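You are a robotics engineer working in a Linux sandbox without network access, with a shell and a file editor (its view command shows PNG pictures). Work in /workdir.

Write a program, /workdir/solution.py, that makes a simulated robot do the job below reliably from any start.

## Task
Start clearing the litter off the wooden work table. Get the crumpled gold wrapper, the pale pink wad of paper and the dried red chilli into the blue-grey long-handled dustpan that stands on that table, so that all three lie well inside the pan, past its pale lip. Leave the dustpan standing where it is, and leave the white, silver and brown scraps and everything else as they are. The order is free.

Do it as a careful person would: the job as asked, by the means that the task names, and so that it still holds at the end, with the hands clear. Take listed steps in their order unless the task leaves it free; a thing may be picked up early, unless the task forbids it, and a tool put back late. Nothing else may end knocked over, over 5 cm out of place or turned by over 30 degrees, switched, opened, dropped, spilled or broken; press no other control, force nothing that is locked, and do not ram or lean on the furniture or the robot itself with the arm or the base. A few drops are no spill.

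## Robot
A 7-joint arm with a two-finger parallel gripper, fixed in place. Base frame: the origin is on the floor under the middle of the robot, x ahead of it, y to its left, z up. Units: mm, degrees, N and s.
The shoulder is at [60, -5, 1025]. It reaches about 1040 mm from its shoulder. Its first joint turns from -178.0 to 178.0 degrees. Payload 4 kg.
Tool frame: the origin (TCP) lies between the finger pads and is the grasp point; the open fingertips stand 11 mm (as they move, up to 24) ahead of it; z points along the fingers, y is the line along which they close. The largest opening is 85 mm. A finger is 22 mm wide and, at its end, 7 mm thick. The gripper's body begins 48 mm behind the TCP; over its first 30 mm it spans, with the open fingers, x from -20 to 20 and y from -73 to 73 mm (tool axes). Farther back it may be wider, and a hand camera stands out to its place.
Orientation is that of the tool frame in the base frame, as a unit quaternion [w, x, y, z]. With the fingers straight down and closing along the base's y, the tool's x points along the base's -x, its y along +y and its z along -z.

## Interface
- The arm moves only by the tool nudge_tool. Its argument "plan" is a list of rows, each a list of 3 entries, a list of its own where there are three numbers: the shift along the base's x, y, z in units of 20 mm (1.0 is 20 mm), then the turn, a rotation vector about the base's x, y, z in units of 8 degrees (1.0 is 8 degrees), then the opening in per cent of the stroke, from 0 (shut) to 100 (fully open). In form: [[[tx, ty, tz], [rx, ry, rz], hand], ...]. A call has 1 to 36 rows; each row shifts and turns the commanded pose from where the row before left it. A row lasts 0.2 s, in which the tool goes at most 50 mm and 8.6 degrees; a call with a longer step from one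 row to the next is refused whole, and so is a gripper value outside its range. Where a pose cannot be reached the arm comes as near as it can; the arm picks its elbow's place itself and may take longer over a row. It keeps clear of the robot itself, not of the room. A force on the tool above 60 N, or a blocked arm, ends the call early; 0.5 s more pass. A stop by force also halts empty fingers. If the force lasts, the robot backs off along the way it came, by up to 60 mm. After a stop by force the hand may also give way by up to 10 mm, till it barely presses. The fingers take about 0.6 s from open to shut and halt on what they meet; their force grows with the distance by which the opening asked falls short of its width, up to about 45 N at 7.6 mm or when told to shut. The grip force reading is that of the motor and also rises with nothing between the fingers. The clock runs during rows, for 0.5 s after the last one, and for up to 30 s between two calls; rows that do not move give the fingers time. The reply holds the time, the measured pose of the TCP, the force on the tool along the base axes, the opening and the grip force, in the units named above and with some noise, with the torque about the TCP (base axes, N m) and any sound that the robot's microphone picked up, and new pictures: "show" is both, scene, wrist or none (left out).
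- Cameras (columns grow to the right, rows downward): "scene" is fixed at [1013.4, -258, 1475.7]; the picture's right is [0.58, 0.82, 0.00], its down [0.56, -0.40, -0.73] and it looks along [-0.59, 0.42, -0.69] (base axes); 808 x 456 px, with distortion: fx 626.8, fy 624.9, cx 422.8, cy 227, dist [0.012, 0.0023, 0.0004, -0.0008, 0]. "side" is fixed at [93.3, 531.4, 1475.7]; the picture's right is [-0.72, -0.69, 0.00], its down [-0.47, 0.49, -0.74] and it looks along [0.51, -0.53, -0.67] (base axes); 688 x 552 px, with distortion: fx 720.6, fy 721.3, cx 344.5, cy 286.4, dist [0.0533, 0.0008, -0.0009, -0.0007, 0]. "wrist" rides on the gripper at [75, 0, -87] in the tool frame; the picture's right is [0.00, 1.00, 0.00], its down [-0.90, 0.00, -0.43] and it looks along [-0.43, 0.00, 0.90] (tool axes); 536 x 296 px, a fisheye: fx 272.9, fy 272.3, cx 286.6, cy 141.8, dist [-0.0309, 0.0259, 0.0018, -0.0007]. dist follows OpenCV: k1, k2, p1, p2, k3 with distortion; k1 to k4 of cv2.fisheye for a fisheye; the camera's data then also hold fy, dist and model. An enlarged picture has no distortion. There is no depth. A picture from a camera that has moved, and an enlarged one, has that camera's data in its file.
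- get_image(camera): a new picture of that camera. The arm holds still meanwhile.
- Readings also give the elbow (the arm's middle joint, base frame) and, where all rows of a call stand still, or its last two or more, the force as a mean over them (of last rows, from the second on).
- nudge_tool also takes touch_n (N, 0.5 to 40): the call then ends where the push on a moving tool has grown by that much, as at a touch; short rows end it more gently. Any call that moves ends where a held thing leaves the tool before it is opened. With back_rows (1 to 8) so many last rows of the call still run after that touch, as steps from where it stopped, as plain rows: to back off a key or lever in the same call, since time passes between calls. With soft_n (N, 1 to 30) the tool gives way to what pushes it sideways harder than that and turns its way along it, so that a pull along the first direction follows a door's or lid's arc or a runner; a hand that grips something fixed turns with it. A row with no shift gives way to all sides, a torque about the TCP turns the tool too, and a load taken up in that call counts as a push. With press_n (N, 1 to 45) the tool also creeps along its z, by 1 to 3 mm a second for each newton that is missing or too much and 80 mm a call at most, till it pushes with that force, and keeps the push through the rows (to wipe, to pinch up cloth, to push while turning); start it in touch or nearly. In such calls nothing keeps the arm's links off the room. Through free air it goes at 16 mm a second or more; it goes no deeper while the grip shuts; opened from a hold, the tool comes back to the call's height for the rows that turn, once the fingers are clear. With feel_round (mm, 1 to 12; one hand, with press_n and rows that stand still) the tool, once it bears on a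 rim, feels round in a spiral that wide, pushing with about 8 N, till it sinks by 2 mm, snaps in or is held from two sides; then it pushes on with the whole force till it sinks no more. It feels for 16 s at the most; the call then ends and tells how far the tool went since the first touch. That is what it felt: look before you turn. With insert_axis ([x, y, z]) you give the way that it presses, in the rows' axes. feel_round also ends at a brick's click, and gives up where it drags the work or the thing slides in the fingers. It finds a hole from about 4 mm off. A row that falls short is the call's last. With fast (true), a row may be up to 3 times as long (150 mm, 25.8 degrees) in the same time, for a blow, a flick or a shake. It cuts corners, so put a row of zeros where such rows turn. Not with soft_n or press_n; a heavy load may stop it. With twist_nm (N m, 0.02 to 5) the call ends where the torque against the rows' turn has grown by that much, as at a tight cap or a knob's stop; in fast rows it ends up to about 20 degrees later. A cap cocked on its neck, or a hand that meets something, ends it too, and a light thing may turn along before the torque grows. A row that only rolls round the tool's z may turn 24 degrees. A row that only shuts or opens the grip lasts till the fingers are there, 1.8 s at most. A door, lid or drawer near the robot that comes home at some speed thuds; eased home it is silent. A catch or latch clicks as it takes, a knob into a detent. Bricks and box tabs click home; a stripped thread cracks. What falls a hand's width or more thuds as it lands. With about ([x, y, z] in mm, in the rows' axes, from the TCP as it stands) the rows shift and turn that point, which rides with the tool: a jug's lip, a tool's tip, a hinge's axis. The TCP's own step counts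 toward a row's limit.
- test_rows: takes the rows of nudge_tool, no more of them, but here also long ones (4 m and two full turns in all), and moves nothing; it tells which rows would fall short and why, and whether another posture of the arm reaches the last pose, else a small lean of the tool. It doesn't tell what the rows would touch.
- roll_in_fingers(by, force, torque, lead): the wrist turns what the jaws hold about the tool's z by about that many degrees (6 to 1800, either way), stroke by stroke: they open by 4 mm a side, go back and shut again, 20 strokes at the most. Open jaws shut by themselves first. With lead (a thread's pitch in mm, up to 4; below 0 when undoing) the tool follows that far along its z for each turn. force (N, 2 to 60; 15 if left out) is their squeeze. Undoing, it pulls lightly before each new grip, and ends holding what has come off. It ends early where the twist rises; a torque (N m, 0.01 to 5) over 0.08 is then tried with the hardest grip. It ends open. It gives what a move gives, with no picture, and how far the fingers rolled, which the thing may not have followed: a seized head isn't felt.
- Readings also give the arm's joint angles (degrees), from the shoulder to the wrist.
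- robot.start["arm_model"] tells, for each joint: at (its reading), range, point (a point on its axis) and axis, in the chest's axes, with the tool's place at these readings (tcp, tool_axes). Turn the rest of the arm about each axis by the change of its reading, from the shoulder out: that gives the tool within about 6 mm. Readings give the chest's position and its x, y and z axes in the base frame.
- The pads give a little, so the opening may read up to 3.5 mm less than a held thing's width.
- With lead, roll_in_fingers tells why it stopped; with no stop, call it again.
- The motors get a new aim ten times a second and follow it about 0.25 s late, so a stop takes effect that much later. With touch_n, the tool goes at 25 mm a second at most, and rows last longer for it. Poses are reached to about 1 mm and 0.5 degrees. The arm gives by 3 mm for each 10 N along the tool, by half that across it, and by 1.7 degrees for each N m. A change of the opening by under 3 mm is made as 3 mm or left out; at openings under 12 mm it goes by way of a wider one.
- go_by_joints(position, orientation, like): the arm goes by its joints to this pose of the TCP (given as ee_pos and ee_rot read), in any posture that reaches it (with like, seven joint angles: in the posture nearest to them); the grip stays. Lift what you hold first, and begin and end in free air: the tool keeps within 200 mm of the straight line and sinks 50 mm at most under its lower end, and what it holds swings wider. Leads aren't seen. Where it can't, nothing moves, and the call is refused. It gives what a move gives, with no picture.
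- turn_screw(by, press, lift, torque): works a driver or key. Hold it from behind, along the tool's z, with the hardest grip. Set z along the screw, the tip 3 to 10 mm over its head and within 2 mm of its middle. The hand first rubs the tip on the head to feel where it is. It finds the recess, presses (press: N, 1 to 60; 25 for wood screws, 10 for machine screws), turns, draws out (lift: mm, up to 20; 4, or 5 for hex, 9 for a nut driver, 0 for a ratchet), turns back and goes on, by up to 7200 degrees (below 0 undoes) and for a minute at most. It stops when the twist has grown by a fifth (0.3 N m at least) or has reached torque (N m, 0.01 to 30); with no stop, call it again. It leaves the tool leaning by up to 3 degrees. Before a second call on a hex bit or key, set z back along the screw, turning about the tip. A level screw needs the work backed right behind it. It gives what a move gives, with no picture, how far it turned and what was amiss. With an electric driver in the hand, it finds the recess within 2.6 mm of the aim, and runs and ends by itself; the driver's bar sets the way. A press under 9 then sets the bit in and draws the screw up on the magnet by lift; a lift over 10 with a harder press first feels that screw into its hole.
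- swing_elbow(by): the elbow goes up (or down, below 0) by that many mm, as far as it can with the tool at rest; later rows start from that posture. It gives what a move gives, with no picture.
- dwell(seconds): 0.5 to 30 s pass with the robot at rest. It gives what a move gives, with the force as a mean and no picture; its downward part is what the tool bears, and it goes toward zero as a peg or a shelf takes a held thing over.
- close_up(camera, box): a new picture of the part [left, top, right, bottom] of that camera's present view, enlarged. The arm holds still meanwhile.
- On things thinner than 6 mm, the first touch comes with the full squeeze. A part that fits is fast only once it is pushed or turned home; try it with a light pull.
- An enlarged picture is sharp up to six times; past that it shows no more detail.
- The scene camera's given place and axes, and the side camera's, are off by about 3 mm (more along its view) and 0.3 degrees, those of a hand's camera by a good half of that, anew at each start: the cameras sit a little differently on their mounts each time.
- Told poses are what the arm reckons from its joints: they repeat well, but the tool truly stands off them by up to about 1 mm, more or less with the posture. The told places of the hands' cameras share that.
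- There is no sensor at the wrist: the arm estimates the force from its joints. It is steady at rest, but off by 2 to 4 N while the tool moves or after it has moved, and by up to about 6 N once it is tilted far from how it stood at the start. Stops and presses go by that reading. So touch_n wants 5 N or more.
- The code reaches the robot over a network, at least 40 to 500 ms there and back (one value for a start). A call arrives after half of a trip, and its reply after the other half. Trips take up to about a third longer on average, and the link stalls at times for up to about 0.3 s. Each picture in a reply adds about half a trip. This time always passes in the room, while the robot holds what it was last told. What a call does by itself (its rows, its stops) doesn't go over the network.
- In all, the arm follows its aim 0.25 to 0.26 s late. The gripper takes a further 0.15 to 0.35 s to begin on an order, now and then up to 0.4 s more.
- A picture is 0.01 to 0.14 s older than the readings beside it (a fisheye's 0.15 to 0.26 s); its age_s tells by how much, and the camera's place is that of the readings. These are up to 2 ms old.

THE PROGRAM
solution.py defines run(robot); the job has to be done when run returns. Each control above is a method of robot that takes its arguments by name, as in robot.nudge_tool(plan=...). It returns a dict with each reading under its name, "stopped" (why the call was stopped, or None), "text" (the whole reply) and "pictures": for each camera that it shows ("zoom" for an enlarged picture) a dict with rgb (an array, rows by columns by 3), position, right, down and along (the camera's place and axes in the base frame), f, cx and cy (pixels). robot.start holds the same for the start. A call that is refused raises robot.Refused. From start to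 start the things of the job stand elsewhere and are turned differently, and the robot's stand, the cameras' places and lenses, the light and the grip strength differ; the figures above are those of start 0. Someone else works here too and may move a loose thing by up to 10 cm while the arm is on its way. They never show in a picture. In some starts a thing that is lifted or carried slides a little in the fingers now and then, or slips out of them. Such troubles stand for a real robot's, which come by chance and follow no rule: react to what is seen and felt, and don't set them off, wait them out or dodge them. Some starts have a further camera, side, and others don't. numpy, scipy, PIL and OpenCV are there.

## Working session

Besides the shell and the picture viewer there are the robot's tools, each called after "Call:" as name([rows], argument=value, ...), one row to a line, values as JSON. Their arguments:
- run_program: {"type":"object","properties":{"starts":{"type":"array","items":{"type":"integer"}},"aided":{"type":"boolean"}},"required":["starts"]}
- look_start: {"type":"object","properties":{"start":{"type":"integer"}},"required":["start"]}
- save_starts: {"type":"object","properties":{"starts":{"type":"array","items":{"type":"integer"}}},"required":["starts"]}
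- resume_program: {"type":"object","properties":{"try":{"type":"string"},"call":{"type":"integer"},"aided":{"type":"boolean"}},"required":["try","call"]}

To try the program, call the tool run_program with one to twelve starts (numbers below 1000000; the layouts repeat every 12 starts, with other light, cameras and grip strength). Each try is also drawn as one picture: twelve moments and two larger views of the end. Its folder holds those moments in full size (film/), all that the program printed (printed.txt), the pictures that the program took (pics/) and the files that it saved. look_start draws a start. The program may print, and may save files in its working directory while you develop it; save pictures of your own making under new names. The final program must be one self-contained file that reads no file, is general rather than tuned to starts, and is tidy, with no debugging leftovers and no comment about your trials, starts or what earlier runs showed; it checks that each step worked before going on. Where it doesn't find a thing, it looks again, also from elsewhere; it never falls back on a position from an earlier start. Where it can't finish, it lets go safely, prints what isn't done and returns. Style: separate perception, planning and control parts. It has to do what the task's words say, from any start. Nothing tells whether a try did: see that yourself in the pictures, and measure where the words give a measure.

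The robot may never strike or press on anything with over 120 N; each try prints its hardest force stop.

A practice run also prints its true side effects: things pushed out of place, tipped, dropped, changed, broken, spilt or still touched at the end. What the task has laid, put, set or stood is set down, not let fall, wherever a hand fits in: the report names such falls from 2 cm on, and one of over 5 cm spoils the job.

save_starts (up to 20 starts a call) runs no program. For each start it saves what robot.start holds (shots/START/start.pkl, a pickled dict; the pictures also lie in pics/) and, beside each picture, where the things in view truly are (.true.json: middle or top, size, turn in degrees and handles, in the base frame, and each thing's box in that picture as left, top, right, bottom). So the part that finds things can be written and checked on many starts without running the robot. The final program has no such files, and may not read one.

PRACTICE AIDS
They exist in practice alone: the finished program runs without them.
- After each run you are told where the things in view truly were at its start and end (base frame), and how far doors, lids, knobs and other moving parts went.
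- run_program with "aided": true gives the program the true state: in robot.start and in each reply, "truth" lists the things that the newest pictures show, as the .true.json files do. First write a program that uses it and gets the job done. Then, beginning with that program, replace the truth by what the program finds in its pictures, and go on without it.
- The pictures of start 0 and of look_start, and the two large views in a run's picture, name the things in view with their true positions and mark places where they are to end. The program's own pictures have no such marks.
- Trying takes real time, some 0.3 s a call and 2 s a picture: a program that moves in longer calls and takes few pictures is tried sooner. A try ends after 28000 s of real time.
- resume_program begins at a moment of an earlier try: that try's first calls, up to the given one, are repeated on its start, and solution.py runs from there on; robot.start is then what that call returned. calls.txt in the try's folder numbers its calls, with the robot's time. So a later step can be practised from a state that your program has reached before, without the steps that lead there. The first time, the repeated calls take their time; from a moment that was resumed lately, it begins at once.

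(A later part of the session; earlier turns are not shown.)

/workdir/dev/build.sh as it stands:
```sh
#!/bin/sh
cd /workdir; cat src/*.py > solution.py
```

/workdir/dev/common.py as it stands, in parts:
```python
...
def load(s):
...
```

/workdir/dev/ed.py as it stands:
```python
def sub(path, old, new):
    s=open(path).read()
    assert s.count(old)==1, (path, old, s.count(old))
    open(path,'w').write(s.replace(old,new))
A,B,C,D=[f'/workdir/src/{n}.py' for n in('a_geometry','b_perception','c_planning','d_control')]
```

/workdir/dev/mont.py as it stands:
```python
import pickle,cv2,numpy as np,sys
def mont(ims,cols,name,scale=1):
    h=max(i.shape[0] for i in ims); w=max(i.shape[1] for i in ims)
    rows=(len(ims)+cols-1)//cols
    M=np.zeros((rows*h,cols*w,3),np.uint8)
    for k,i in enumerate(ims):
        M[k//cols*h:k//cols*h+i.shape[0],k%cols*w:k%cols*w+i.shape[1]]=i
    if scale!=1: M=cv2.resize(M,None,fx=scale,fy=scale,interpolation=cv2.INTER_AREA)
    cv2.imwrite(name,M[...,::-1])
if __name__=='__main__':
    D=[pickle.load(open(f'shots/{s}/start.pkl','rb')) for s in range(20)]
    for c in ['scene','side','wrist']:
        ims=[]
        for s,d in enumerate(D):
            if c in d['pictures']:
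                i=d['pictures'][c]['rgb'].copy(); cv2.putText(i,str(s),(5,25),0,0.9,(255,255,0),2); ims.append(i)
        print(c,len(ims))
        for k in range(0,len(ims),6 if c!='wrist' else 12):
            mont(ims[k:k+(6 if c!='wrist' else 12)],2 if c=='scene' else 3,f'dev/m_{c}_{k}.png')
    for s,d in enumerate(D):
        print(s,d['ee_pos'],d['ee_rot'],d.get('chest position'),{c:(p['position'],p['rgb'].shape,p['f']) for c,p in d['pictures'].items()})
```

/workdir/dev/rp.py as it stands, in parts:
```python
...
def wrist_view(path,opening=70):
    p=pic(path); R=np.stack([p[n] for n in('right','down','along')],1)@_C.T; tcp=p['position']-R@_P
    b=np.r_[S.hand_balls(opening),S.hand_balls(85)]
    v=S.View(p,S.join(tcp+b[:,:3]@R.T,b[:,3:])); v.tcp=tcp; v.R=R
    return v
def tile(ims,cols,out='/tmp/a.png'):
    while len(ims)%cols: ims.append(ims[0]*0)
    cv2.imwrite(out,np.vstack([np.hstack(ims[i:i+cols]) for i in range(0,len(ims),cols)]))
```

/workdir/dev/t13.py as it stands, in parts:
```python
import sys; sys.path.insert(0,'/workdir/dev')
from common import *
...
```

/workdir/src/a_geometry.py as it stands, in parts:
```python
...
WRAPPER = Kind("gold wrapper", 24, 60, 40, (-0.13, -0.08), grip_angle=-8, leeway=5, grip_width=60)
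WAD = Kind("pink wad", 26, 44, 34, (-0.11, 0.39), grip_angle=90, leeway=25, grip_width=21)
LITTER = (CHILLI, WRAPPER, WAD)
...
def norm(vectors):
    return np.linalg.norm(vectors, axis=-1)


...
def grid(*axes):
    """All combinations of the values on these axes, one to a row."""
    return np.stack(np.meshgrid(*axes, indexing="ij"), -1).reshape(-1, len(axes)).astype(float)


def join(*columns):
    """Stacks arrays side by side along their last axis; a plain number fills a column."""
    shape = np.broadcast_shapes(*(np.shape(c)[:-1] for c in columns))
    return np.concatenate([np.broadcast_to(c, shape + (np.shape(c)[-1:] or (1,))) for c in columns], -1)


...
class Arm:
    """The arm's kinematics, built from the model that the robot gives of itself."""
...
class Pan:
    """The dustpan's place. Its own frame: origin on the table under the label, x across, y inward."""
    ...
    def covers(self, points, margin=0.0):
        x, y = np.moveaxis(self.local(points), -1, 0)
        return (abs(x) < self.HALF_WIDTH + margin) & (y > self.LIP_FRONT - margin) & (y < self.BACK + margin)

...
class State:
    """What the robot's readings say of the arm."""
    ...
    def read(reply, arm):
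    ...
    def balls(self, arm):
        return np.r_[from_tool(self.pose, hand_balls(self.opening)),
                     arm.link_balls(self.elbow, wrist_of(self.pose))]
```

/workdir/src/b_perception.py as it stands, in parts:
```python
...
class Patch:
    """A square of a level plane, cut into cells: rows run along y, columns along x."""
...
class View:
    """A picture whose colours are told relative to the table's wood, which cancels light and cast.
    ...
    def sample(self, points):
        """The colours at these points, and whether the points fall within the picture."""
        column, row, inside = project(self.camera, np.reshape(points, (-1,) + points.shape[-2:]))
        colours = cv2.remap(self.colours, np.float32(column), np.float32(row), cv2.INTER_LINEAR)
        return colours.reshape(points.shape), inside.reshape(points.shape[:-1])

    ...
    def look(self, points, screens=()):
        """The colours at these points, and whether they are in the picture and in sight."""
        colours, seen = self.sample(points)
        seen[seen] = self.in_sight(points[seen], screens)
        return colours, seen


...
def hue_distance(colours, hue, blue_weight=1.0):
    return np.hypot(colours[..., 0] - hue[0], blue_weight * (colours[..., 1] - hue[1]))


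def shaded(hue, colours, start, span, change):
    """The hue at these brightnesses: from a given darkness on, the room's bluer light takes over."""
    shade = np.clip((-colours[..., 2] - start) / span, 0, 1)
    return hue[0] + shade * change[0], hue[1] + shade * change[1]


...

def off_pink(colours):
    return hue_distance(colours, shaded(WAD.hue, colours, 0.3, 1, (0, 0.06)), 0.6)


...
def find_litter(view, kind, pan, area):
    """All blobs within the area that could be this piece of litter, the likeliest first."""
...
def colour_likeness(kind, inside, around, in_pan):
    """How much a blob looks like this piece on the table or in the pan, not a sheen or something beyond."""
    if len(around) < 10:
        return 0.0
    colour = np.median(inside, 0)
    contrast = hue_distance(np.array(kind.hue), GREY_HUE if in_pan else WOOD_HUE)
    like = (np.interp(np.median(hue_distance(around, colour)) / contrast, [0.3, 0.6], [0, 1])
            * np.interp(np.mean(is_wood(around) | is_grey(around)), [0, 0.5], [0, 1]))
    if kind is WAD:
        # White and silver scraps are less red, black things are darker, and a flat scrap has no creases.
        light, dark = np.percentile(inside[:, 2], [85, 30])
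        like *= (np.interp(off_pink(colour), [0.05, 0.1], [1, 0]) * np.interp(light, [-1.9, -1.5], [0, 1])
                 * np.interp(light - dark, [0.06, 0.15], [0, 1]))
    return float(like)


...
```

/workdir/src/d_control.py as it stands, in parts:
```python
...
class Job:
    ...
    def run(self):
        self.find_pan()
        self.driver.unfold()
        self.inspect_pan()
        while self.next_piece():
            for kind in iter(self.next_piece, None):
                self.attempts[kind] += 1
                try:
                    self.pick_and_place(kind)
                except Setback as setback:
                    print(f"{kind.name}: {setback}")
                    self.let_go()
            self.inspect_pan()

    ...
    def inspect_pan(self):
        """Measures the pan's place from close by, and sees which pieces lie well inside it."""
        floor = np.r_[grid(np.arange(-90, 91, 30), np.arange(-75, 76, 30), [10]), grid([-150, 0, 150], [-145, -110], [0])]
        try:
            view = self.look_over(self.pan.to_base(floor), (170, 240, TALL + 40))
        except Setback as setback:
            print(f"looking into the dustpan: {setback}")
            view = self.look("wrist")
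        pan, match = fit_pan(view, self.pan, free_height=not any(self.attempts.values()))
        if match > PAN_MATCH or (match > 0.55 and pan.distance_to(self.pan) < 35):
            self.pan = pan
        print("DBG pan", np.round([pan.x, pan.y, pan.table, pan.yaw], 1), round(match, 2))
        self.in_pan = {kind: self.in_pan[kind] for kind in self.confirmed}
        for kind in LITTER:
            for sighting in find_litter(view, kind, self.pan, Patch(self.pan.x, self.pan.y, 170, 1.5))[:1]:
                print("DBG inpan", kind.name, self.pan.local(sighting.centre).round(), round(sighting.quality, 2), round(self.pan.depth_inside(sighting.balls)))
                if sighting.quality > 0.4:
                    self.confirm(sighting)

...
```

View /tmp/a.png

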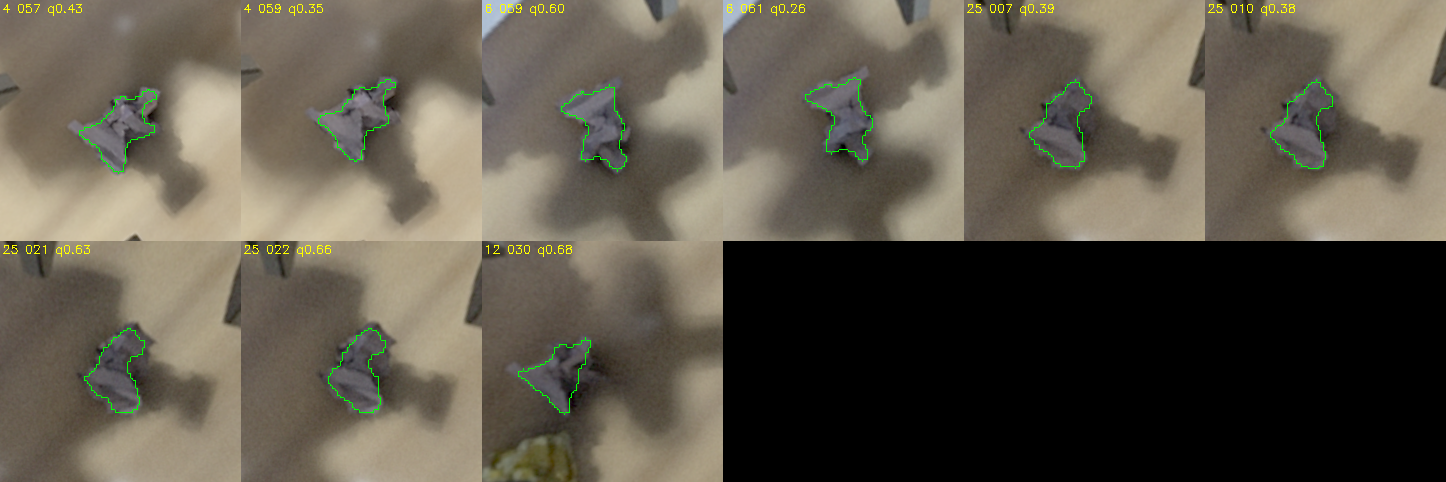

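```bash
cd /workdir; cat > dev/t15.py <<'E'
from rp import *
from common import load
from multiprocessing import Pool
np.set_printoptions(precision=2,suppress=True,linewidth=200)
def med(v,f,pan):
    c,_=v.sample(S.join(f.cells,f.centre[2])); return np.median(c,0)
def white(v,c):
    # median colour of a small disc
    pts=np.array(c,float)+S.grid(np.arange(-8,9,2),np.arange(-8,9,2),[0]); col,seen=v.look(pts)
    return np.median(col,0) if seen.all() else None
def one(s):
    d,T=load(s); arm=S.Arm(d); st=S.State.read(d,arm); tp=S.Pan(*T['pan']['top'][:2],780,T['pan']['yaw']); o=[]
    for c in ['scene','side','wrist']:
        v=S.View(d['pictures'][c],st.balls(arm))
        F=S.find_litter(v,S.WAD,tp,S.Patch(*T['paper wad']['centre'][:2],60,2))
        if F: o.append(('far '+c,med(v,F[0],tp)))
        if 'white wad' in T:
            w=white(v,T['white wad']['centre'])
            if w is not None: o.append(('white',w))
    return o
def run(r):
    s=int(r.split('start')[1]); d,T=load(s%12); tp=S.Pan(*T['pan']['top'][:2],780,T['pan']['yaw']); o=[]
    for f in sorted(glob.glob(r+'/pics/*_wrist.png')):
        v=wrist_view(f,50)
        if 868<v.tcp[2]<895:
            c=v.tcp+v.R[:,2]*85; F=S.find_litter(v,S.WAD,tp,S.Patch(*c[:2],70,1.2))
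            if F and S.norm(F[0].centre[:2]-c[:2])<30: o.append(('close',med(v,F[0],tp)))
        F=S.find_litter(v,S.WAD,tp,S.Patch(tp.x,tp.y,130,1.5))
        if F and v.tcp[2]>900 and tp.covers(F[0].centre): o.append(('pan',med(v,F[0],tp)))
        if 'white wad' in T and S.norm(v.tcp-T['white wad']['centre'])<260:
            w=white(v,T['white wad']['centre'])
            if w is not None: o.append(('white close',w))
    return o
if __name__=='__main__':
    P=Pool(2); R=sum(P.map(one,range(60)),[])+sum(P.map(run,[r for r in glob.glob('/workdir/runs/*') if r[-11:-8]!='010' and '009_' not in r and '010_' not in r]),[])
    for k in sorted({k for k,_ in R}):
        a=np.array([c for kk,c in R if kk==k]); print(k,len(a),'red',np.percentile(a[:,0],[0,5,50,95,100]),'blue',np.percentile(a[:,1],[0,5,50,95,100]),'pinkness',np.percentile(a[:,0]+.7*a[:,1],[0,5,50,95,100]),'bright',np.percentile(a[:,2],[0,50,100]))
E
python3 dev/t15.py
```

```text
close 92 red [-0.12 -0.12 -0.07 -0.05 -0.03] blue [0.34 0.36 0.39 0.45 0.46] pinkness [0.15 0.16 0.2  0.22 0.23] bright [-1.18 -1.   -0.57]
far scene 60 red [-0.13 -0.12 -0.11 -0.1  -0.1 ] blue [0.35 0.36 0.38 0.4  0.41] pinkness [0.13 0.14 0.16 0.16 0.17] bright [-0.01  0.18  0.29]
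far side 60 red [-0.12 -0.12 -0.11 -0.1  -0.1 ] blue [0.35 0.35 0.38 0.4  0.41] pinkness [0.13 0.14 0.16 0.17 0.17] bright [-0.06  0.16  0.27]
far wrist 35 red [-0.12 -0.12 -0.11 -0.1  -0.1 ] blue [0.35 0.36 0.39 0.4  0.41] pinkness [0.14 0.15 0.16 0.17 0.17] bright [-0.14  0.1   0.35]
pan 46 red [-0.15 -0.15 -0.13 -0.12 -0.1 ] blue [0.35 0.36 0.39 0.43 0.47] pinkness [0.12 0.13 0.14 0.17 0.19] bright [-0.95  0.1   0.4 ]
white 66 red [-0.26 -0.26 -0.25 -0.23 -0.17] blue [0.27 0.3  0.33 0.35 0.36] pinkness [-0.04 -0.03 -0.01 -0.    0.03] bright [0.1  0.53 0.71]
white close 3 red [-0.22 -0.22 -0.22 -0.16 -0.16] blue [0.24 0.24 0.28 0.28 0.28] pinkness [-0.02 -0.02 -0.02  0.    0.01] bright [0.46 0.63 0.65]
```

```bash
cd /workdir; python3 - <<'E'
import sys; sys.path.insert(0,'dev')
from ed import *
sub(A,"(-0.11, 0.39)","(-0.09, 0.39)")
sub(B,'''def off_pink(colours):
    return hue_distance(colours, shaded(WAD.hue, colours, 0.3, 1, (0, 0.06)), 0.6)
''','''def off_pink(colours):
    return hue_distance(colours, WAD.hue, blue_weight=0.6)
''')
sub(B,"[0.05, 0.1], [1, 0]","[0.065, 0.115], [1, 0]")
E
sh dev/build.sh; python3 dev/t14.py wad 0.85 012_start4 012_start6 011_start25 011_start12 008_start1 008_start2 008_start11 | cut -c1-60; python3 dev/t_perc.py "range(60)" | tail -4; for r in 3 4 5 6; do ls runs/012_start$r/pics/*_wrist.png | sed 's/.*\///;s/_wrist.png//' | tr '\n' ' '; echo; done
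```

```text
011_start12 042 q0.78 n447 like1.00 col[-0.07  0.4  -0.94] a
pink wad scene 59 q pct [48.8 89.9 96.6] err [ 5.  12.8] weak [(14, 0.49)]
pink wad side 60 q pct [75.5 87.4 95.4] err [ 5.5 17.2] weak []
pink wad wrist 24 q pct [89.3 91.7 96.9] err [4.7 8.8] weak []
FP [(8, 'scene', 'gold ', [([-251.0, -1260.0], 0.49), ([-209.0, -1542.0], 0.47), ([-206.0, -1265.0], 0.32), ([-207.0, -1365.0], 0.24)]), (12, 'scene', 'dried', [([26.0, -247.0], 0.84)]), (13, 'side', 'pink ', [([410.0, 90.0], 0.38)]), (14, 'scene', 'pink ', [([409.0, -1314.0], 0.25)]), (22, 'scene', 'gold ', [([-265.0, -839.0], 0.31), ([-255.0, -890.0], 0.26)]), (31, 'wrist', 'pink ', [([1.0, 132.0], 0.25)]), (41, 'scene', 'pink ', [([400.0, 69.0], 0.22)]), (41, 'wrist', 'dried', [([185.0, -132.0], 0.64)]), (47, 'side', 'gold ', [([-417.0, -506.0], 0.49)]), (52, 'scene', 'gold ', [([133.0, -1487.0], 0.74), ([121.0, -1422.0], 0.44), ([-13.0, -1198.0], 0.22)]), (55, 'wrist', 'pink ', [([1.0, 132.0], 0.38)])]
000 003 007 009 018 022 032 034 042 046 055 058 067 070 078 
000 002 006 008 017 021 031 033 042 047 057 059 068 072 081 
000 003 007 009 018 023 033 035 044 048 060 062 071 075 083 
000 002 007 009 018 022 032 035 043 047 059 061 069 073 081 
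```

```bash
cd /workdir; cat > dev/t16.py <<'E'
from rp import *
ims=[]
for a in sys.argv[1:]:
    r,ns=a.split(':')
    for n in ns.split(','):
        im=cv2.imread(f'/workdir/runs/{r}/pics/{int(n):03d}_wrist.png')[130:296,170:410]
        im=np.clip((im/255.)**0.6*255,0,255).astype(np.uint8); im=cv2.resize(im,None,fx=1.5,fy=1.5,interpolation=cv2.INTER_CUBIC)
        cv2.putText(im,f'{r} {n}',(2,14),0,0.5,(0,255,255),1); ims.append(im)
tile(ims,4)
E
python3 dev/t16.py 012_start3:42,46 012_start6:43,47 012_start4:42,47 012_start5:44,48
```

```text
(no output)
```

View /tmp/a.png

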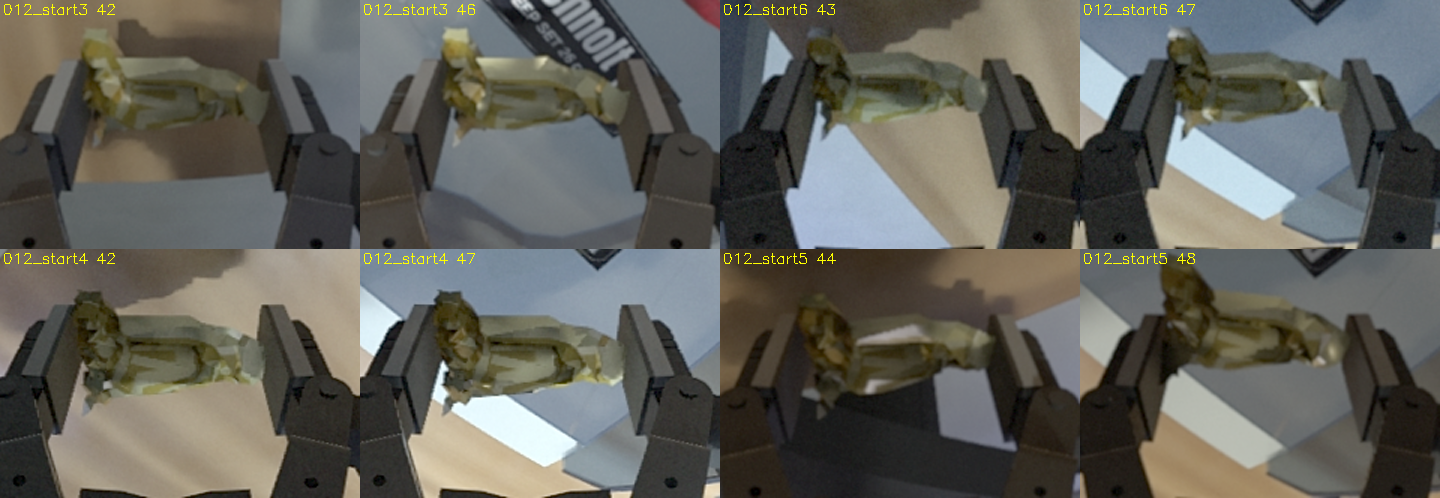

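```bash
cd /workdir; sed -i 's/print("DBG /dbg("/' src/d_control.py; cat > src/e_dbg.py <<'E'


def dbg(*a):
    np.set_printoptions(suppress=True, linewidth=200)
    with open("dbg.txt", "a") as f:
        print(*a, file=f)
E
sed -i 's/^            print(f"{kind.name}: {setback}")/XX/' src/d_control.py
python3 - <<'E'
import sys; sys.path.insert(0,'/workdir/dev')
from ed import *
sub(D,'''                    print(f"{kind.name}: {setback}")
''','''                    print(f"{kind.name}: {setback}")
                    dbg("SETBACK", kind.name, setback, self.driver.state.pose.round())
''')
E
sh dev/build.sh; python3 -c "import solution"; grep -c dbg solution.py
```

```text
11
```

Call:
run_program(starts=[8,9,10,13,14,19])

```text
start 8: the program ran to its end; ended at 148 s after 76 calls; force stops 0; side effects: none; picture: runs/013_start8/film.png
truly, at the start (base frame, mm): paper wad middle [613.0, -71.0, 793.0], turned 179.0 degrees; blue dustpan top [601.0, 361.0, 783.0], turned -45.0 degrees; toffee wrapper middle [216.0, 402.0, 791.0], turned -140.0 degrees; dried chilli middle [461.0, 192.0, 786.0], turned -81.0 degrees; blue dustpan middle [634.0, 394.0, 1223.0], turned -45.0 degrees; paper scrap middle [753.0, 88.0, 781.0], its own corners [[778.0, 79.0, 780.0], [766.0, 101.0, 783.0], [733.0, 116.0, 786.0], [741.0, 61.0, 780.0]], 100% lying open; seed husk middle [764.0, 226.0, 783.0], turned 73.0 degrees
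truly, at the end (base frame, mm): paper wad middle [558.0, 357.0, 796.0], turned 167.0 degrees; blue dustpan top [601.0, 361.0, 783.0], turned -45.0 degrees; toffee wrapper middle [656.0, 334.0, 788.0], turned 95.0 degrees; dried chilli middle [610.0, 326.0, 789.0], turned -75.0 degrees; blue dustpan middle [634.0, 394.0, 1223.0], turned -45.0 degrees; seed husk middle [764.0, 226.0, 783.0], turned 73.0 degrees; bristles middle [693.0, 543.0, 810.0], turned to -0.9 degrees (shut -50.0, open 50.0); paper scrap middle [753.0, 88.0, 781.0], its own corners [[778.0, 79.0, 780.0], [766.0, 101.0, 783.0], [733.0, 116.0, 786.0], [741.0, 61.0, 780.0]], 100% lying open; bristles middle [693.0, 543.0, 790.0], turned to 0.0 degrees (shut -50.0, open 50.0); paper wad middle [898.0, 304.0, 797.0], turned 135.0 degrees; bristles middle [734.0, 583.0, 810.0], turned to -0.9 degrees (shut -50.0, open 50.0); bristles middle [734.0, 583.0, 790.0], turned to 0.0 degrees (shut -50.0, open 50.0); grey bin middle [563.0, 700.0, 930.0], turned -45.0 degrees; blue broom middle [1117.0, 241.0, 797.0], turned 45.0 degrees; bristles middle [774.0, 624.0, 810.0], turned to -0.9 degrees (shut -50.0, open 50.0); bristles middle [774.0, 624.0, 790.0], turned to 0.0 degrees (shut -50.0, open 50.0)
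truly, parts that move: bristles turns from -50 (shut) to 50 (open) degrees: -0.9 at the start, -0.9 to -0.9 on the way, -0.9 at the end; bristles turns from -50 (shut) to 50 (open) degrees: 0 at the start, 0 to 0 on the way, 0 at the end; bristles turns from -50 (shut) to 50 (open) degrees: -0.9 at the start, -0.9 to -0.9 on the way, -0.9 at the end; bristles turns from -50 (shut) to 50 (open) degrees: 0 at the start, 0 to 0 on the way, 0 at the end; bristles turns from -50 (shut) to 50 (open) degrees: -0.9 at the start, -0.9 to -0.9 on the way, -0.9 at the end; bristles turns from -50 (shut) to 50 (open) degrees: -0.9 at the start, -0.9 to -0.9 on the way, -0.9 at the end; bristles turns from -50 (shut) to 50 (open) degrees: 0 at the start, 0 to 0 on the way, 0 at the end
gold wrapper: the arm didn't get there: stopped in row 4: the held thing left the tool; the commanded pose is now the measured one
All three pieces lie well inside the dustpan.

start 9: the program ran to its end; ended at 126 s after 62 calls; force stops 0; side effects: none; picture: runs/013_start9/film.png
truly, at the start (base frame, mm): paper wad middle [713.0, -178.0, 793.0], turned 134.0 degrees; blue dustpan top [601.0, 361.0, 783.0], turned -45.0 degrees; toffee wrapper middle [103.0, 357.0, 791.0], turned 78.0 degrees; dried chilli middle [642.0, 144.0, 786.0], turned 24.0 degrees; blue dustpan middle [634.0, 394.0, 1223.0], turned -45.0 degrees; paper scrap middle [753.0, 88.0, 781.0], its own corners [[778.0, 79.0, 780.0], [766.0, 101.0, 783.0], [733.0, 116.0, 786.0], [741.0, 61.0, 780.0]], 100% lying open
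truly, at the end (base frame, mm): paper wad middle [556.0, 385.0, 796.0], turned 122.0 degrees; blue dustpan top [601.0, 361.0, 783.0], turned -45.0 degrees; toffee wrapper middle [605.0, 308.0, 794.0], turned 13.0 degrees; dried chilli middle [618.0, 345.0, 789.0], turned 0.0 degrees; blue dustpan middle [634.0, 394.0, 1223.0], turned -45.0 degrees; grey bin lid button middle [503.0, 651.0, 1079.0], slid to -0.0 (shut 0.0, open 4.0); foil shred middle [460.0, 488.0, 783.0], turned -68.0 degrees; grey bin lid middle [569.0, 718.0, 1086.0], turned to 0.8 degrees (shut 0.0, open 92.0)
truly, parts that move: grey bin lid button slides from 0 (shut) to 4 (open) mm: -0 at the start, -0 to -0 on the way, -0 at the end; bristles turns from -50 (shut) to 50 (open) degrees: -0.9 at the start, -0.9 to -0.9 on the way, -0.9 at the end; bristles turns from -50 (shut) to 50 (open) degrees: 0 at the start, 0 to 0 on the way, 0 at the end; bristles turns from -50 (shut) to 50 (open) degrees: -0.9 at the start, -0.9 to -0.9 on the way, -0.9 at the end; bristles turns from -50 (shut) to 50 (open) degrees: 0 at the start, 0 to 0 on the way, 0 at the end; grey bin lid turns from 0 (shut) to 92 (open) degrees: 0.8 at the start, 0.8 to 0.8 on the way, 0.8 at the end
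All three pieces lie well inside the dustpan.

start 10: the program ran to its end; ended at 129 s after 62 calls; force stops 0; side effects: none; picture: runs/013_start10/film.png
truly, at the start (base frame, mm): paper wad middle [675.0, -170.0, 793.0], turned 151.0 degrees; blue dustpan top [636.0, 325.0, 783.0], turned -45.0 degrees; toffee wrapper middle [243.0, 423.0, 791.0], turned -43.0 degrees; dried chilli middle [420.0, 41.0, 786.0], turned 95.0 degrees; paper scrap middle [788.0, 53.0, 781.0], its own corners [[814.0, 44.0, 780.0], [802.0, 66.0, 783.0], [768.0, 80.0, 786.0], [776.0, 26.0, 780.0]], 100% lying open
truly, at the end (base frame, mm): paper wad middle [615.0, 346.0, 796.0], turned 131.0 degrees; blue dustpan top [636.0, 325.0, 783.0], turned -45.0 degrees; toffee wrapper middle [653.0, 299.0, 801.0], turned -97.0 degrees; dried chilli middle [592.0, 302.0, 789.0], turned 130.0 degrees; blue dustpan middle [669.0, 358.0, 1223.0], turned -45.0 degrees; seed husk middle [799.0, 191.0, 783.0], turned 73.0 degrees; foil shred middle [495.0, 453.0, 783.0], turned -68.0 degrees; bristles middle [729.0, 507.0, 810.0], turned to -0.9 degrees (shut -50.0, open 50.0); paper scrap middle [788.0, 53.0, 781.0], its own corners [[814.0, 44.0, 780.0], [802.0, 66.0, 783.0], [768.0, 80.0, 786.0], [776.0, 26.0, 780.0]], 100% lying open; bristles middle [729.0, 508.0, 790.0], turned to 0.0 degrees (shut -50.0, open 50.0); paper wad middle [933.0, 269.0, 797.0], turned 135.0 degrees; grey bin lid button middle [538.0, 616.0, 1079.0], slid to -0.0 (shut 0.0, open 4.0); bristles middle [769.0, 548.0, 810.0], turned to -0.9 degrees (shut -50.0, open 50.0); bristles middle [769.0, 548.0, 790.0], turned to 0.0 degrees (shut -50.0, open 50.0); paper wad middle [368.0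, 495.0, 796.0], turned 10.0 degrees; grey bin middle [598.0, 664.0, 930.0], turned -45.0 degrees
truly, parts that move: grey bin lid button slides from 0 (shut) to 4 (open) mm: -0 at the start, -0 to -0 on the way, -0 at the end; left work table drawer slides from 0 (shut) to 330 (open) mm: 0 at the start, 0 to 0 on the way, 0 at the end; bristles turns from -50 (shut) to 50 (open) degrees: -0.9 at the start, -0.9 to -0.9 on the way, -0.9 at the end; bristles turns from -50 (shut) to 50 (open) degrees: 0 at the start, 0 to 0 on the way, 0 at the end; bristles turns from -50 (shut) to 50 (open) degrees: -0.9 at the start, -0.9 to -0.9 on the way, -0.9 at the end; bristles turns from -50 (shut) to 50 (open) degrees: 0 at the start, 0 to 0 on the way, 0 at the end; bristles turns from -50 (shut) to 50 (open) degrees: -0.9 at the start, -0.9 to -0.9 on the way, -0.9 at the end; bristles turns from -50 (shut) to 50 (open) degrees: 0 at the start, 0 to 0 on the way, 0 at the end
All three pieces lie well inside the dustpan.

start 13: the program ran to its end; ended at 134 s after 66 calls; force stops 0; side effects: none; picture: runs/013_start13/film.png
truly, at the start (base frame, mm): paper wad middle [622.0, 112.0, 793.0], turned 113.0 degrees; blue dustpan top [636.0, 396.0, 783.0], turned -45.0 degrees; toffee wrapper middle [361.0, 181.0, 791.0], turned -87.0 degrees; dried chilli middle [426.0, 314.0, 786.0], turned 48.0 degrees
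truly, at the end (base frame, mm): paper wad middle [579.0, 416.0, 796.0], turned 117.0 degrees; blue dustpan top [636.0, 396.0, 783.0], turned -45.0 degrees; toffee wrapper middle [650.0, 339.0, 794.0], turned -12.0 degrees; dried chilli middle [656.0, 379.0, 789.0], turned 1.0 degrees; blue dustpan middle [669.0, 429.0, 1223.0], turned -45.0 degrees; foil shred middle [495.0, 523.0, 783.0], turned -68.0 degrees; grey bin lid button middle [538.0, 687.0, 1079.0], slid to -0.0 (shut 0.0, open 4.0); bristles middle [729.0, 578.0, 810.0], turned to -0.9 degrees (shut -50.0, open 50.0); bristles middle [729.0, 578.0, 790.0], turned to 0.0 degrees (shut -50.0, open 50.0); seed husk middle [799.0, 262.0, 783.0], turned 73.0 degrees; paper wad middle [368.0, 566.0, 796.0], turned 10.0 degrees; grey bin middle [598.0, 735.0, 930.0], turned -45.0 degrees; bristles middle [769.0, 619.0, 810.0], turned to -0.9 degrees (shut -50.0, open 50.0); grey bin lid middle [605.0, 753.0, 1086.0], turned to 0.8 degrees (shut 0.0, open 92.0); bristles middle [769.0, 619.0, 790.0], turned to 0.0 degrees (shut -50.0, open 50.0); paper scrap middle [788.0, 123.0, 781.0], its own corners [[814.0, 115.0, 780.0], [802.0, 136.0, 783.0], [768.0, 151.0, 786.0], [776.0, 97.0, 780.0]], 100% lying open
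truly, parts that move: grey bin lid button slides from 0 (shut) to 4 (open) mm: -0 at the start, -0 to -0 on the way, -0 at the end; bristles turns from -50 (shut) to 50 (open) degrees: -0.9 at the start, -0.9 to -0.9 on the way, -0.9 at the end; bristles turns from -50 (shut) to 50 (open) degrees: 0 at the start, 0 to 0 on the way, 0 at the end; bristles turns from -50 (shut) to 50 (open) degrees: -0.9 at the start, -0.9 to -0.9 on the way, -0.9 at the end; bristles turns from -50 (shut) to 50 (open) degrees: -0.9 at the start, -0.9 to -0.9 on the way, -0.9 at the end; bristles turns from -50 (shut) to 50 (open) degrees: -0.9 at the start, -0.9 to -0.9 on the way, -0.9 at the end; grey bin lid turns from 0 (shut) to 92 (open) degrees: 0.8 at the start, 0.8 to 0.8 on the way, 0.8 at the end; bristles turns from -50 (shut) to 50 (open) degrees: 0 at the start, 0 to 0 on the way, 0 at the end
All three pieces lie well inside the dustpan.

start 14: the program ran to its end; ended at 140 s after 75 calls; force stops 0; side effects: none; picture: runs/013_start14/film.png
truly, at the start (base frame, mm): paper wad middle [604.0, -95.0, 793.0], turned -94.0 degrees; blue dustpan top [672.0, 361.0, 783.0], turned -45.0 degrees; toffee wrapper middle [553.0, 229.0, 791.0], turned -85.0 degrees; dried chilli middle [447.0, 146.0, 786.0], turned 23.0 degrees; blue dustpan middle [705.0, 394.0, 1223.0], turned -45.0 degrees; paper scrap middle [824.0, 88.0, 781.0], its own corners [[849.0, 79.0, 780.0], [837.0, 101.0, 783.0], [803.0, 116.0, 786.0], [812.0, 61.0, 780.0]], 100% lying open; foil shred middle [530.0, 488.0, 783.0], turned -68.0 degrees; seed husk middle [834.0, 226.0, 783.0], turned 73.0 degrees; paper wad middle [403.0, 530.0, 796.0], turned 10.0 degrees
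truly, at the end (base frame, mm): paper wad middle [601.0, 377.0, 796.0], turned -65.0 degrees; blue dustpan top [672.0, 361.0, 783.0], turned -45.0 degrees; toffee wrapper middle [683.0, 304.0, 794.0], turned -87.0 degrees; dried chilli middle [682.0, 359.0, 789.0], turned -48.0 degrees; blue dustpan middle [705.0, 394.0, 1223.0], turned -45.0 degrees; grey bin lid button middle [573.0, 651.0, 1079.0], slid to -0.0 (shut 0.0, open 4.0); foil shred middle [530.0, 488.0, 783.0], turned -68.0 degrees; grey bin lid middle [640.0, 718.0, 1086.0], turned to 0.8 degrees (shut 0.0, open 92.0)
truly, parts that move: grey bin lid button slides from 0 (shut) to 4 (open) mm: -0 at the start, -0 to -0 on the way, -0 at the end; grey bin lid turns from 0 (shut) to 92 (open) degrees: 0.8 at the start, 0.8 to 0.8 on the way, 0.8 at the end; bristles turns from -50 (shut) to 50 (open) degrees: -0.9 at the start, -0.9 to -0.9 on the way, -0.9 at the end; bristles turns from -50 (shut) to 50 (open) degrees: -0.9 at the start, -0.9 to -0.9 on the way, -0.9 at the end; bristles turns from -50 (shut) to 50 (open) degrees: 0 at the start, 0 to 0 on the way, 0 at the end; bristles turns from -50 (shut) to 50 (open) degrees: -0.9 at the start, -0.9 to -0.9 on the way, -0.9 at the end; bristles turns from -50 (shut) to 50 (open) degrees: 0 at the start, 0 to 0 on the way, 0 at the end; left work table drawer slides from 0 (shut) to 330 (open) mm: 0 at the start, 0 to 0 on the way, 0 at the end
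dried red chilli: the fingers didn't come down on the table beside it
All three pieces lie well inside the dustpan.

start 19: the program ran to its end; ended at 318 s after 142 calls; force stops 0; side effects: none; picture: runs/013_start19/film.png
truly, at the start (base frame, mm): paper wad middle [800.0, -18.0, 793.0], turned 53.0 degrees; blue dustpan top [743.0, 312.0, 783.0], turned 139.0 degrees; toffee wrapper middle [358.0, 195.0, 791.0], turned 148.0 degrees; dried chilli middle [431.0, 102.0, 786.0], turned 55.0 degrees; paper wad middle [438.0, 495.0, 796.0], turned 10.0 degrees; foil shred middle [566.0, 453.0, 783.0], turned -68.0 degrees; blue dustpan middle [712.0, 277.0, 1223.0], turned 139.0 degrees; grey bin lid button middle [609.0, 616.0, 1079.0], slid to -0.0 (shut 0.0, open 4.0)
truly, at the end (base frame, mm): paper wad middle [800.0, 281.0, 800.0], turned 175.0 degrees; blue dustpan top [743.0, 314.0, 783.0], turned 139.0 degrees; toffee wrapper middle [750.0, 335.0, 794.0], turned 93.0 degrees; dried chilli middle [719.0, 352.0, 789.0], turned 16.0 degrees; blue dustpan middle [713.0, 278.0, 1223.0], turned 139.0 degrees; grey bin lid button middle [609.0, 616.0, 1079.0], slid to -0.0 (shut 0.0, open 4.0); grey bin lid middle [676.0, 683.0, 1086.0], turned to 0.8 degrees (shut 0.0, open 92.0); grey bin middle [669.0, 664.0, 930.0], turned -45.0 degrees; foil shred middle [566.0, 453.0, 783.0], turned -68.0 degrees; paper wad middle [438.0, 495.0, 796.0], turned 10.0 degrees; bristles middle [803.0, 512.0, 810.0], turned to -0.9 degrees (shut -50.0, open 50.0); bristles middle [803.0, 512.0, 790.0], turned to 0.0 degrees (shut -50.0, open 50.0)
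truly, parts that move: grey bin lid button slides from 0 (shut) to 4 (open) mm: -0 at the start, -0 to -0 on the way, -0 at the end; grey bin lid turns from 0 (shut) to 92 (open) degrees: 0.8 at the start, 0.8 to 0.8 on the way, 0.8 at the end; bristles turns from -50 (shut) to 50 (open) degrees: -0.9 at the start, -0.9 to -0.9 on the way, -0.9 at the end; bristles turns from -50 (shut) to 50 (open) degrees: 0 at the start, 0 to 0 on the way, 0 at the end; bristles turns from -50 (shut) to 50 (open) degrees: -0.9 at the start, -0.9 to -0.9 on the way, -0.9 at the end; bristles turns from -50 (shut) to 50 (open) degrees: 0 at the start, 0 to 0 on the way, 0 at the end; left work table drawer slides from 0 (shut) to 330 (open) mm: 0 at the start, 0 to 0 on the way, 0 at the end; bristles turns from -50 (shut) to 50 (open) degrees: -0.9 at the start, -0.9 to -0.9 on the way, -0.9 at the end
dried red chilli: the fingers didn't come down on the table beside it
pink wad: the fingers didn't come down on the table beside it
pink wad: the fingers didn't come down on the table beside it
pink wad: the fingers shut on nothing
All three pieces lie well inside the dustpan.
```

```bash
cd /workdir; ls runs/013_start8; for s in 8 10; do echo == $s; grep -v "track\|travel" runs/013_start$s/dbg.txt | cut -c1-130; done;  echo == 14; grep -v "track" runs/013_start14/dbg.txt | head -22| cut -c1-130; echo == 19; grep -v "track" runs/013_start19/dbg.txt | cut -c1-130
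```

```text
calls.txt
dbg.txt
film
film.png
pics
printed.txt
solution.py
== 8
pan [605.9 358.8 779.9 314.5] 0.7
inpan dried red chilli [   1. -206.] 0.84 -151
look dried red chilli [460.  209.7 785.9] 104 1.0 shift 6.5 op 43 cost 1.3 23
look dried red chilli [459.8 210.1 785.9] 104 1.0 shift 0.5 op 43 cost 1.3 22
felt 780.0433685245421 True [458.8 209.7 801.9 103.9  -0.2   0.1]
grip 13.6 [458.7 209.6 804.8 103.9  -0.2   0.1]
drop [ 12. -12.] [ 0.1 -0.1 -0.8  0.2 -0.3  0.4] 13.6 [ 21.   61.5 -29.1  55.6  27.8  68.6  61.9]
look gold wrapper [212.8 407.6 792. ] 55 0.99 shift 4.5 op 85 cost 6.2 20
look gold wrapper [212.3 407.1 792. ] 52 0.98 shift 0.6 op 85 cost 6.0 13
felt 780.1443400287885 True [213.8 408.3 790.7 134.    0.2  -0.2]
grip 57.7 [213.8 408.7 801.3 134.1   0.3   0. ]
SETBACK gold wrapper the arm didn't get there: stopped in row 4: the held thing left the tool; the commanded pose is now the measu
look pink wad [609.3 -72.7 793.1] 170 0.95 shift 9.8 op 64 cost 4.3 22
look pink wad [610.6 -72.7 793.1] 171 0.96 shift 1.4 op 62 cost 3.8 60
felt 780.3955418922834 True [610.1 -72.3 799.1  -9.2   0.1  -0.1]
grip 21.2 [610.3 -72.8 805.1  -8.8  -0.   -0.2]
drop [-36. -36.] [ 0.1 -0.2  0.4  0.3  0.   0.1] 20.9 [ 36.7  53.6   1.7  66.2  -1.5  60.3 -46.3]
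look gold wrapper [296.  339.  792.4] -165 1.0 shift 9.5 op 85 cost 6.4 112
look gold wrapper [296.1 340.2 792.4] -168 1.0 shift 1.1 op 85 cost 6.2 103
felt 780.455618756195 True [300.1 340.3 795.   94.3   0.   -0.2]
grip 53.1 [300.  341.6 802.   94.1  -0.4  -0.4]
drop [48. 12.] [ 0.7  0.   1.3  0.1  0.1 -0.1] 51.3 [ 32.6  56.4   2.   60.7   4.2  54.5 -30.3]
pan [602.2 359.7 780.5 314.6] 0.6
inpan dried red chilli [11. -8.] 0.99 35
inpan gold wrapper [55. 18.] 1.0 31
inpan pink wad [-29. -36.] 0.97 39
== 10
pan [640.  320.  784.5 315.5] 0.95
look dried red chilli [423.3  19.2 790.5] 99 1.0 shift 1.1 op 46 cost 1.6 31
look dried red chilli [423.6  19.5 790.5] 99 1.0 shift 0.3 op 43 cost 1.3 33
felt 779.8120094309973 True [424.7  18.8 801.7 -80.7  -0.2   0.1]
grip 14.0 [424.9  19.  804.8 -80.7  -0.2   0.5]
drop [ -0. -48.] [ 1.  -0.7 -1.2  0.1 -0.   0. ] 13.7 [ 31.4  54.4   8.6  64.9  -7.9  61.2 -68.6]
look gold wrapper [240.6 424.9 791.8] 168 0.93 shift 14.5 op 85 cost 6.5 151
look gold wrapper [238.5 420.1 791.8] 150 0.95 shift 5.3 op 85 cost 6.4 205
felt 779.6626243427331 True [236.6 421.8 790.3  51.4  -0.2   0.1]
grip 59.8 [236.6 421.8 799.3  51.4  -0.2  -0.2]
drop [36. -0.] [-0.3 -0.2 -0.6 -0.4  0.1  0.2] 59.8 [ 22.   58.   -6.6  58.2   3.8  57.4 -13.6]
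look pink wad [ 675.2 -169.5  792.7] 145 0.97 shift 4.6 op 58 cost 3.0 37
look pink wad [ 675.5 -170.9  792.7] 140 0.95 shift 1.5 op 63 cost 4.1 25
felt 779.959330056436 True [ 675.5 -170.1  799.1  -39.5   -0.1    0. ]
grip 21.2 [ 675.8 -170.8  804.6  -39.4   -0.3   -0. ]
drop [-36.   0.] [-0.3  0.1 -0.6  0.3 -0.2 -0.2] 21.2 [ 37.8  56.2  10.8  61.3  -7.4  58.8 -74.5]
pan [641.  324.8 780.  314.7] 0.77
inpan dried red chilli [  0. -49.] 0.8 39
inpan gold wrapper [36. -8.] 0.6 50
inpan pink wad [-33.  -2.] 0.98 58
== 14
travel 0 [ 609.  285. 1141.  132.   -9.  -16.] maxz 1141.0
pan [678.6 358.7 770.4 313.2] 0.76
inpan gold wrapper [   4. -185.] 1.0 -115
travel 0 [434. 133. 794.  29.   0.   0.] maxz 1140.0
look dried red chilli [430.7 137.6 776.4] -152 0.99 shift 4.8 op 48 cost 2.3 106
travel 0 [431. 137. 794.  28.   0.   0.] maxz 869.0
look dried red chilli [429.7 136.5 776.4] -152 0.98 shift 1.4 op 29 cost 6.3 61
travel 0 [430. 136. 794.  38.   0.   0.] maxz 870.0
felt 780.3806953253378 True [430.1 136.7 801.8  38.1   0.   -0.1]
SETBACK dried red chilli the fingers didn't come down on the table beside it [430. 137. 802.  38.   0.  -0.]
travel 0 [551. 232. 789.  14.   0.   0.] maxz 864.0
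look gold wrapper [550.5 228.7 782.4] 120 0.99 shift 1.8 op 85 cost 6.2 101
travel 0 [550. 231. 789.  22.   0.   0.] maxz 864.0
look gold wrapper [550.4 228.2 782.4] 121 0.99 shift 0.6 op 85 cost 6.1 122
travel 0 [549. 230. 789.  33.   0.   0.] maxz 864.0
felt 780.1542414316489 True [549.3 230.8 790.7  33.4   0.1   0. ]
grip 59.7 [548.6 230.3 799.2  33.4   0.1   0. ]
travel 0 [677. 308. 804.  30.  -5.   0.] maxz 844.0
drop [ 36. -36.] [-0.6 -0.3  0.5 -0.  -0.   0.1] 59.7 [25.1 62.2 -6.8 48.6  9.3 65.3 -1.5]
travel 0 [604. -96. 804.  73.   0.   0.] maxz 879.0
look pink wad [604.5 -94.3 793.2] 115 0.77 shift 1.7 op 62 cost 3.4 11
travel 0 [604. -94. 804. -65.   0.   0.] maxz 879.0
== 19
travel 0 [ 574.  433. 1119.   55.   -9.  -16.] maxz 1119.0
pan [755.6 301.8 770.1 140.6] 0.86
travel 0 [413.  95. 794.  60.   0.   0.] maxz 1118.0
look dried red chilli [420.   85.8 776.1] 61 0.99 shift 11.7 op 47 cost 1.7 69
travel 0 [420.  84. 795.  61.  -2.  -4.] maxz 870.0
look dried red chilli [419.8  86.8 776.1] 61 0.99 shift 0.9 op 43 cost 8.0 57
travel 0 [421.  86. 794.  61.   0.   0.] maxz 870.0
felt 780.2947571509808 True [420.5  86.1 802.1  60.8   0.    0.2]
SETBACK dried red chilli the fingers didn't come down on the table beside it [420.  86. 802.  61.   0.   0.]
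travel 0 [368. 199. 788.  69.   0.   0.] maxz 863.0
look gold wrapper [357.7 199.1 782.1] 163 0.97 shift 8.5 op 85 cost 6.0 122
travel 0 [361. 197. 788.  65.   0.   0.] maxz 864.0
look gold wrapper [358.6 199.7 782.1] 158 0.98 shift 1.1 op 85 cost 8.2 112
travel 0 [360. 198. 789.  60.  -2.  -4.] maxz 864.0
felt 780.5943620302776 True [359.9 199.  791.9  60.   -2.5  -4.4]
grip 58.5 [359.  198.  803.   60.4  -2.5  -4.5]
travel 0 [747. 339. 810.  11. -20.   5.] maxz 925.0
drop [  0. -12.] [ 1.3 -0.7  0.4  0.1  0.1  0.1] 51.5 [ 42.7  69.2  37.9  40.7 -23.4  60.8 -12.1]
travel 0 [795. -20. 807.  53. -11. -11.] maxz 1089.0
look pink wad [800.7 -15.8 793.6] 49 0.99 shift 4.1 op 56 cost 6.0 116
travel 0 [797. -17. 806.  39. -12.  -9.] maxz 880.0
look pink wad [801.1 -15.7 793.6] 49 0.99 shift 0.5 op 63 cost 5.9 158
travel 0 [798. -17. 806.  39. -12.  -9.] maxz 878.0
felt 781.0927466197917 True [798.3 -15.4 800.6  38.9 -11.7  -9.3]
grip 20.3 [797.  -16.2 806.8  38.9 -11.9  -9.2]
travel 0 [718. 396. 812. 116. -15.  -5.] maxz 919.0
drop [ 60. -36.] [ 1.7  0.8 -1.3  0.2 -0.3 -0.2] 20.3 [ 36.7  66.   13.9  40.8 -10.4  58.3  87.7]
travel 0 [416.  84. 805.  60.   0.   0.] maxz 930.0
look dried red chilli [421.6  90.1 787.1] 61 0.95 shift 8.9 op 46 cost 1.9 36
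travel 0 [422.  90. 805.  51.   0.   0.] maxz 880.0
look dried red chilli [421.6  89.7 787.1] 60 0.97 shift 0.4 op 45 cost 6.4 52
travel 0 [422.  88. 806.  60.  -2.  -4.] maxz 881.0
felt 780.8038372134907 True [421.3  87.9 803.2  60.5  -2.3  -4.1]
grip 14.0 [421.8  88.  805.6  60.5  -2.3  -4.1]
travel 0 [695. 352. 813.  26. -10.   0.] maxz 937.0
drop [48. 12.] [ 2.1  0.3 -3.  -0.3  0.7  0.1] 13.5 [ 40.7  67.1  33.5  41.  -28.   69.1   5.7]
travel 0 [ 570.  402. 1151.   53.   -9.  -16.] maxz 1151.0
pan [748.9 307.3 780.8 139.6] 0.83
inpan dried red chilli [65. -5.] 0.77 16
inpan gold wrapper [ 14. -25.] 1.0 45
inpan pink wad [ 83. -55.] 0.98 7
travel 0 [722. 402. 811. 168. -16.  -2.] maxz 1150.0
look pink wad [722.8 399.3 796.8] 118 0.82 shift 5.9 op 69 cost 20.9 136
travel 0 [720. 402. 811. 158. -16.   1.] maxz 883.0
look pink wad [723.6 398.4 796.8] 118 0.75 shift 1.2 op 72 cost 32.6 114
travel 0 [720. 400. 811. 158. -16.   1.] maxz 883.0
felt 793.9621665197833 True [720.5 399.8 812.8 158.8 -15.8   1.2]
SETBACK pink wad the fingers didn't come down on the table beside it [720. 400. 813. 159. -16.   1.]
travel 0 [722. 404. 811. 168. -16.  -2.] maxz 883.0
look pink wad [723.4 398.9 796.8] 119 0.79 shift 6.5 op 67 cost 19.7 112
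travel 0 [720. 401. 811. 159. -16.   1.] maxz 883.0
look pink wad [723.7 398.9 796.8] 121 0.77 shift 0.3 op 60 cost 34.8 103
travel 0 [720. 400. 810.  -9. -15.   0.] maxz 915.0
felt 795.291780202379 True [721.2 400.7 812.6  -8.6 -14.8   0.2]
SETBACK pink wad the fingers didn't come down on the table beside it [721. 401. 813.  -9. -15.   0.]
travel 0 [717. 404. 811. -24. -13.  -4.] maxz 884.0
look pink wad [720.1 403.  796.8] 113 0.98 shift 3.3 op 67 cost 28.9 155
travel 0 [718. 404. 811. -27. -13.  -3.] maxz 884.0
look pink wad [720.2 402.7 796.8] 113 0.98 shift 0.3 op 70 cost 36.7 149
travel 0 [718. 404. 811. -27. -13.  -3.] maxz 884.0
felt 783.2995825257979 True [719.2 404.2 806.7 -26.9 -12.8  -3.3]
grip 0.0 [718.  403.7 810.2 -27.  -13.   -3.5]
SETBACK pink wad the fingers shut on nothing [718. 404. 810. -27. -13.  -3.]
travel 0 [826. 409. 808.  17. -27. -14.] maxz 872.0
look pink wad [828.3 411.  793.8] -164 0.67 shift 5.5 op 58 cost 28.7 60
travel 0 [821. 409. 807.  26. -28. -11.] maxz 872.0
look pink wad [828.7 410.  793.8] -163 0.7 shift 1.0 op 55 cost 17.8 147
travel 0 [821. 409. 807.  17. -28. -10.] maxz 872.0
felt 783.0768945030167 True [823.2 409.3 805.7  16.9 -28.2 -10.5]
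grip 16.1 [820.5 408.5 808.4  16.8 -28.2 -10.6]
travel 0 [793. 285. 813.  -6. -25.  10.] maxz 851.0
drop [-48. -12.] [ 3.6 -0.2 -1.2  0.1 -0.5 -0.2] 16.1 [ 42.3  72.7  50.   40.1 -30.7  58.2 -24.4]
travel 0 [ 579.  379. 1153.   51.   -9.  -16.] maxz 1153.0
pan [745.7 310.8 783.1 139.7] 0.81
inpan dried red chilli [55. -5.] 0.67 21
inpan gold wrapper [ 11. -25.] 1.0 44
inpan pink wad [-63. -12.] 0.55 33
```

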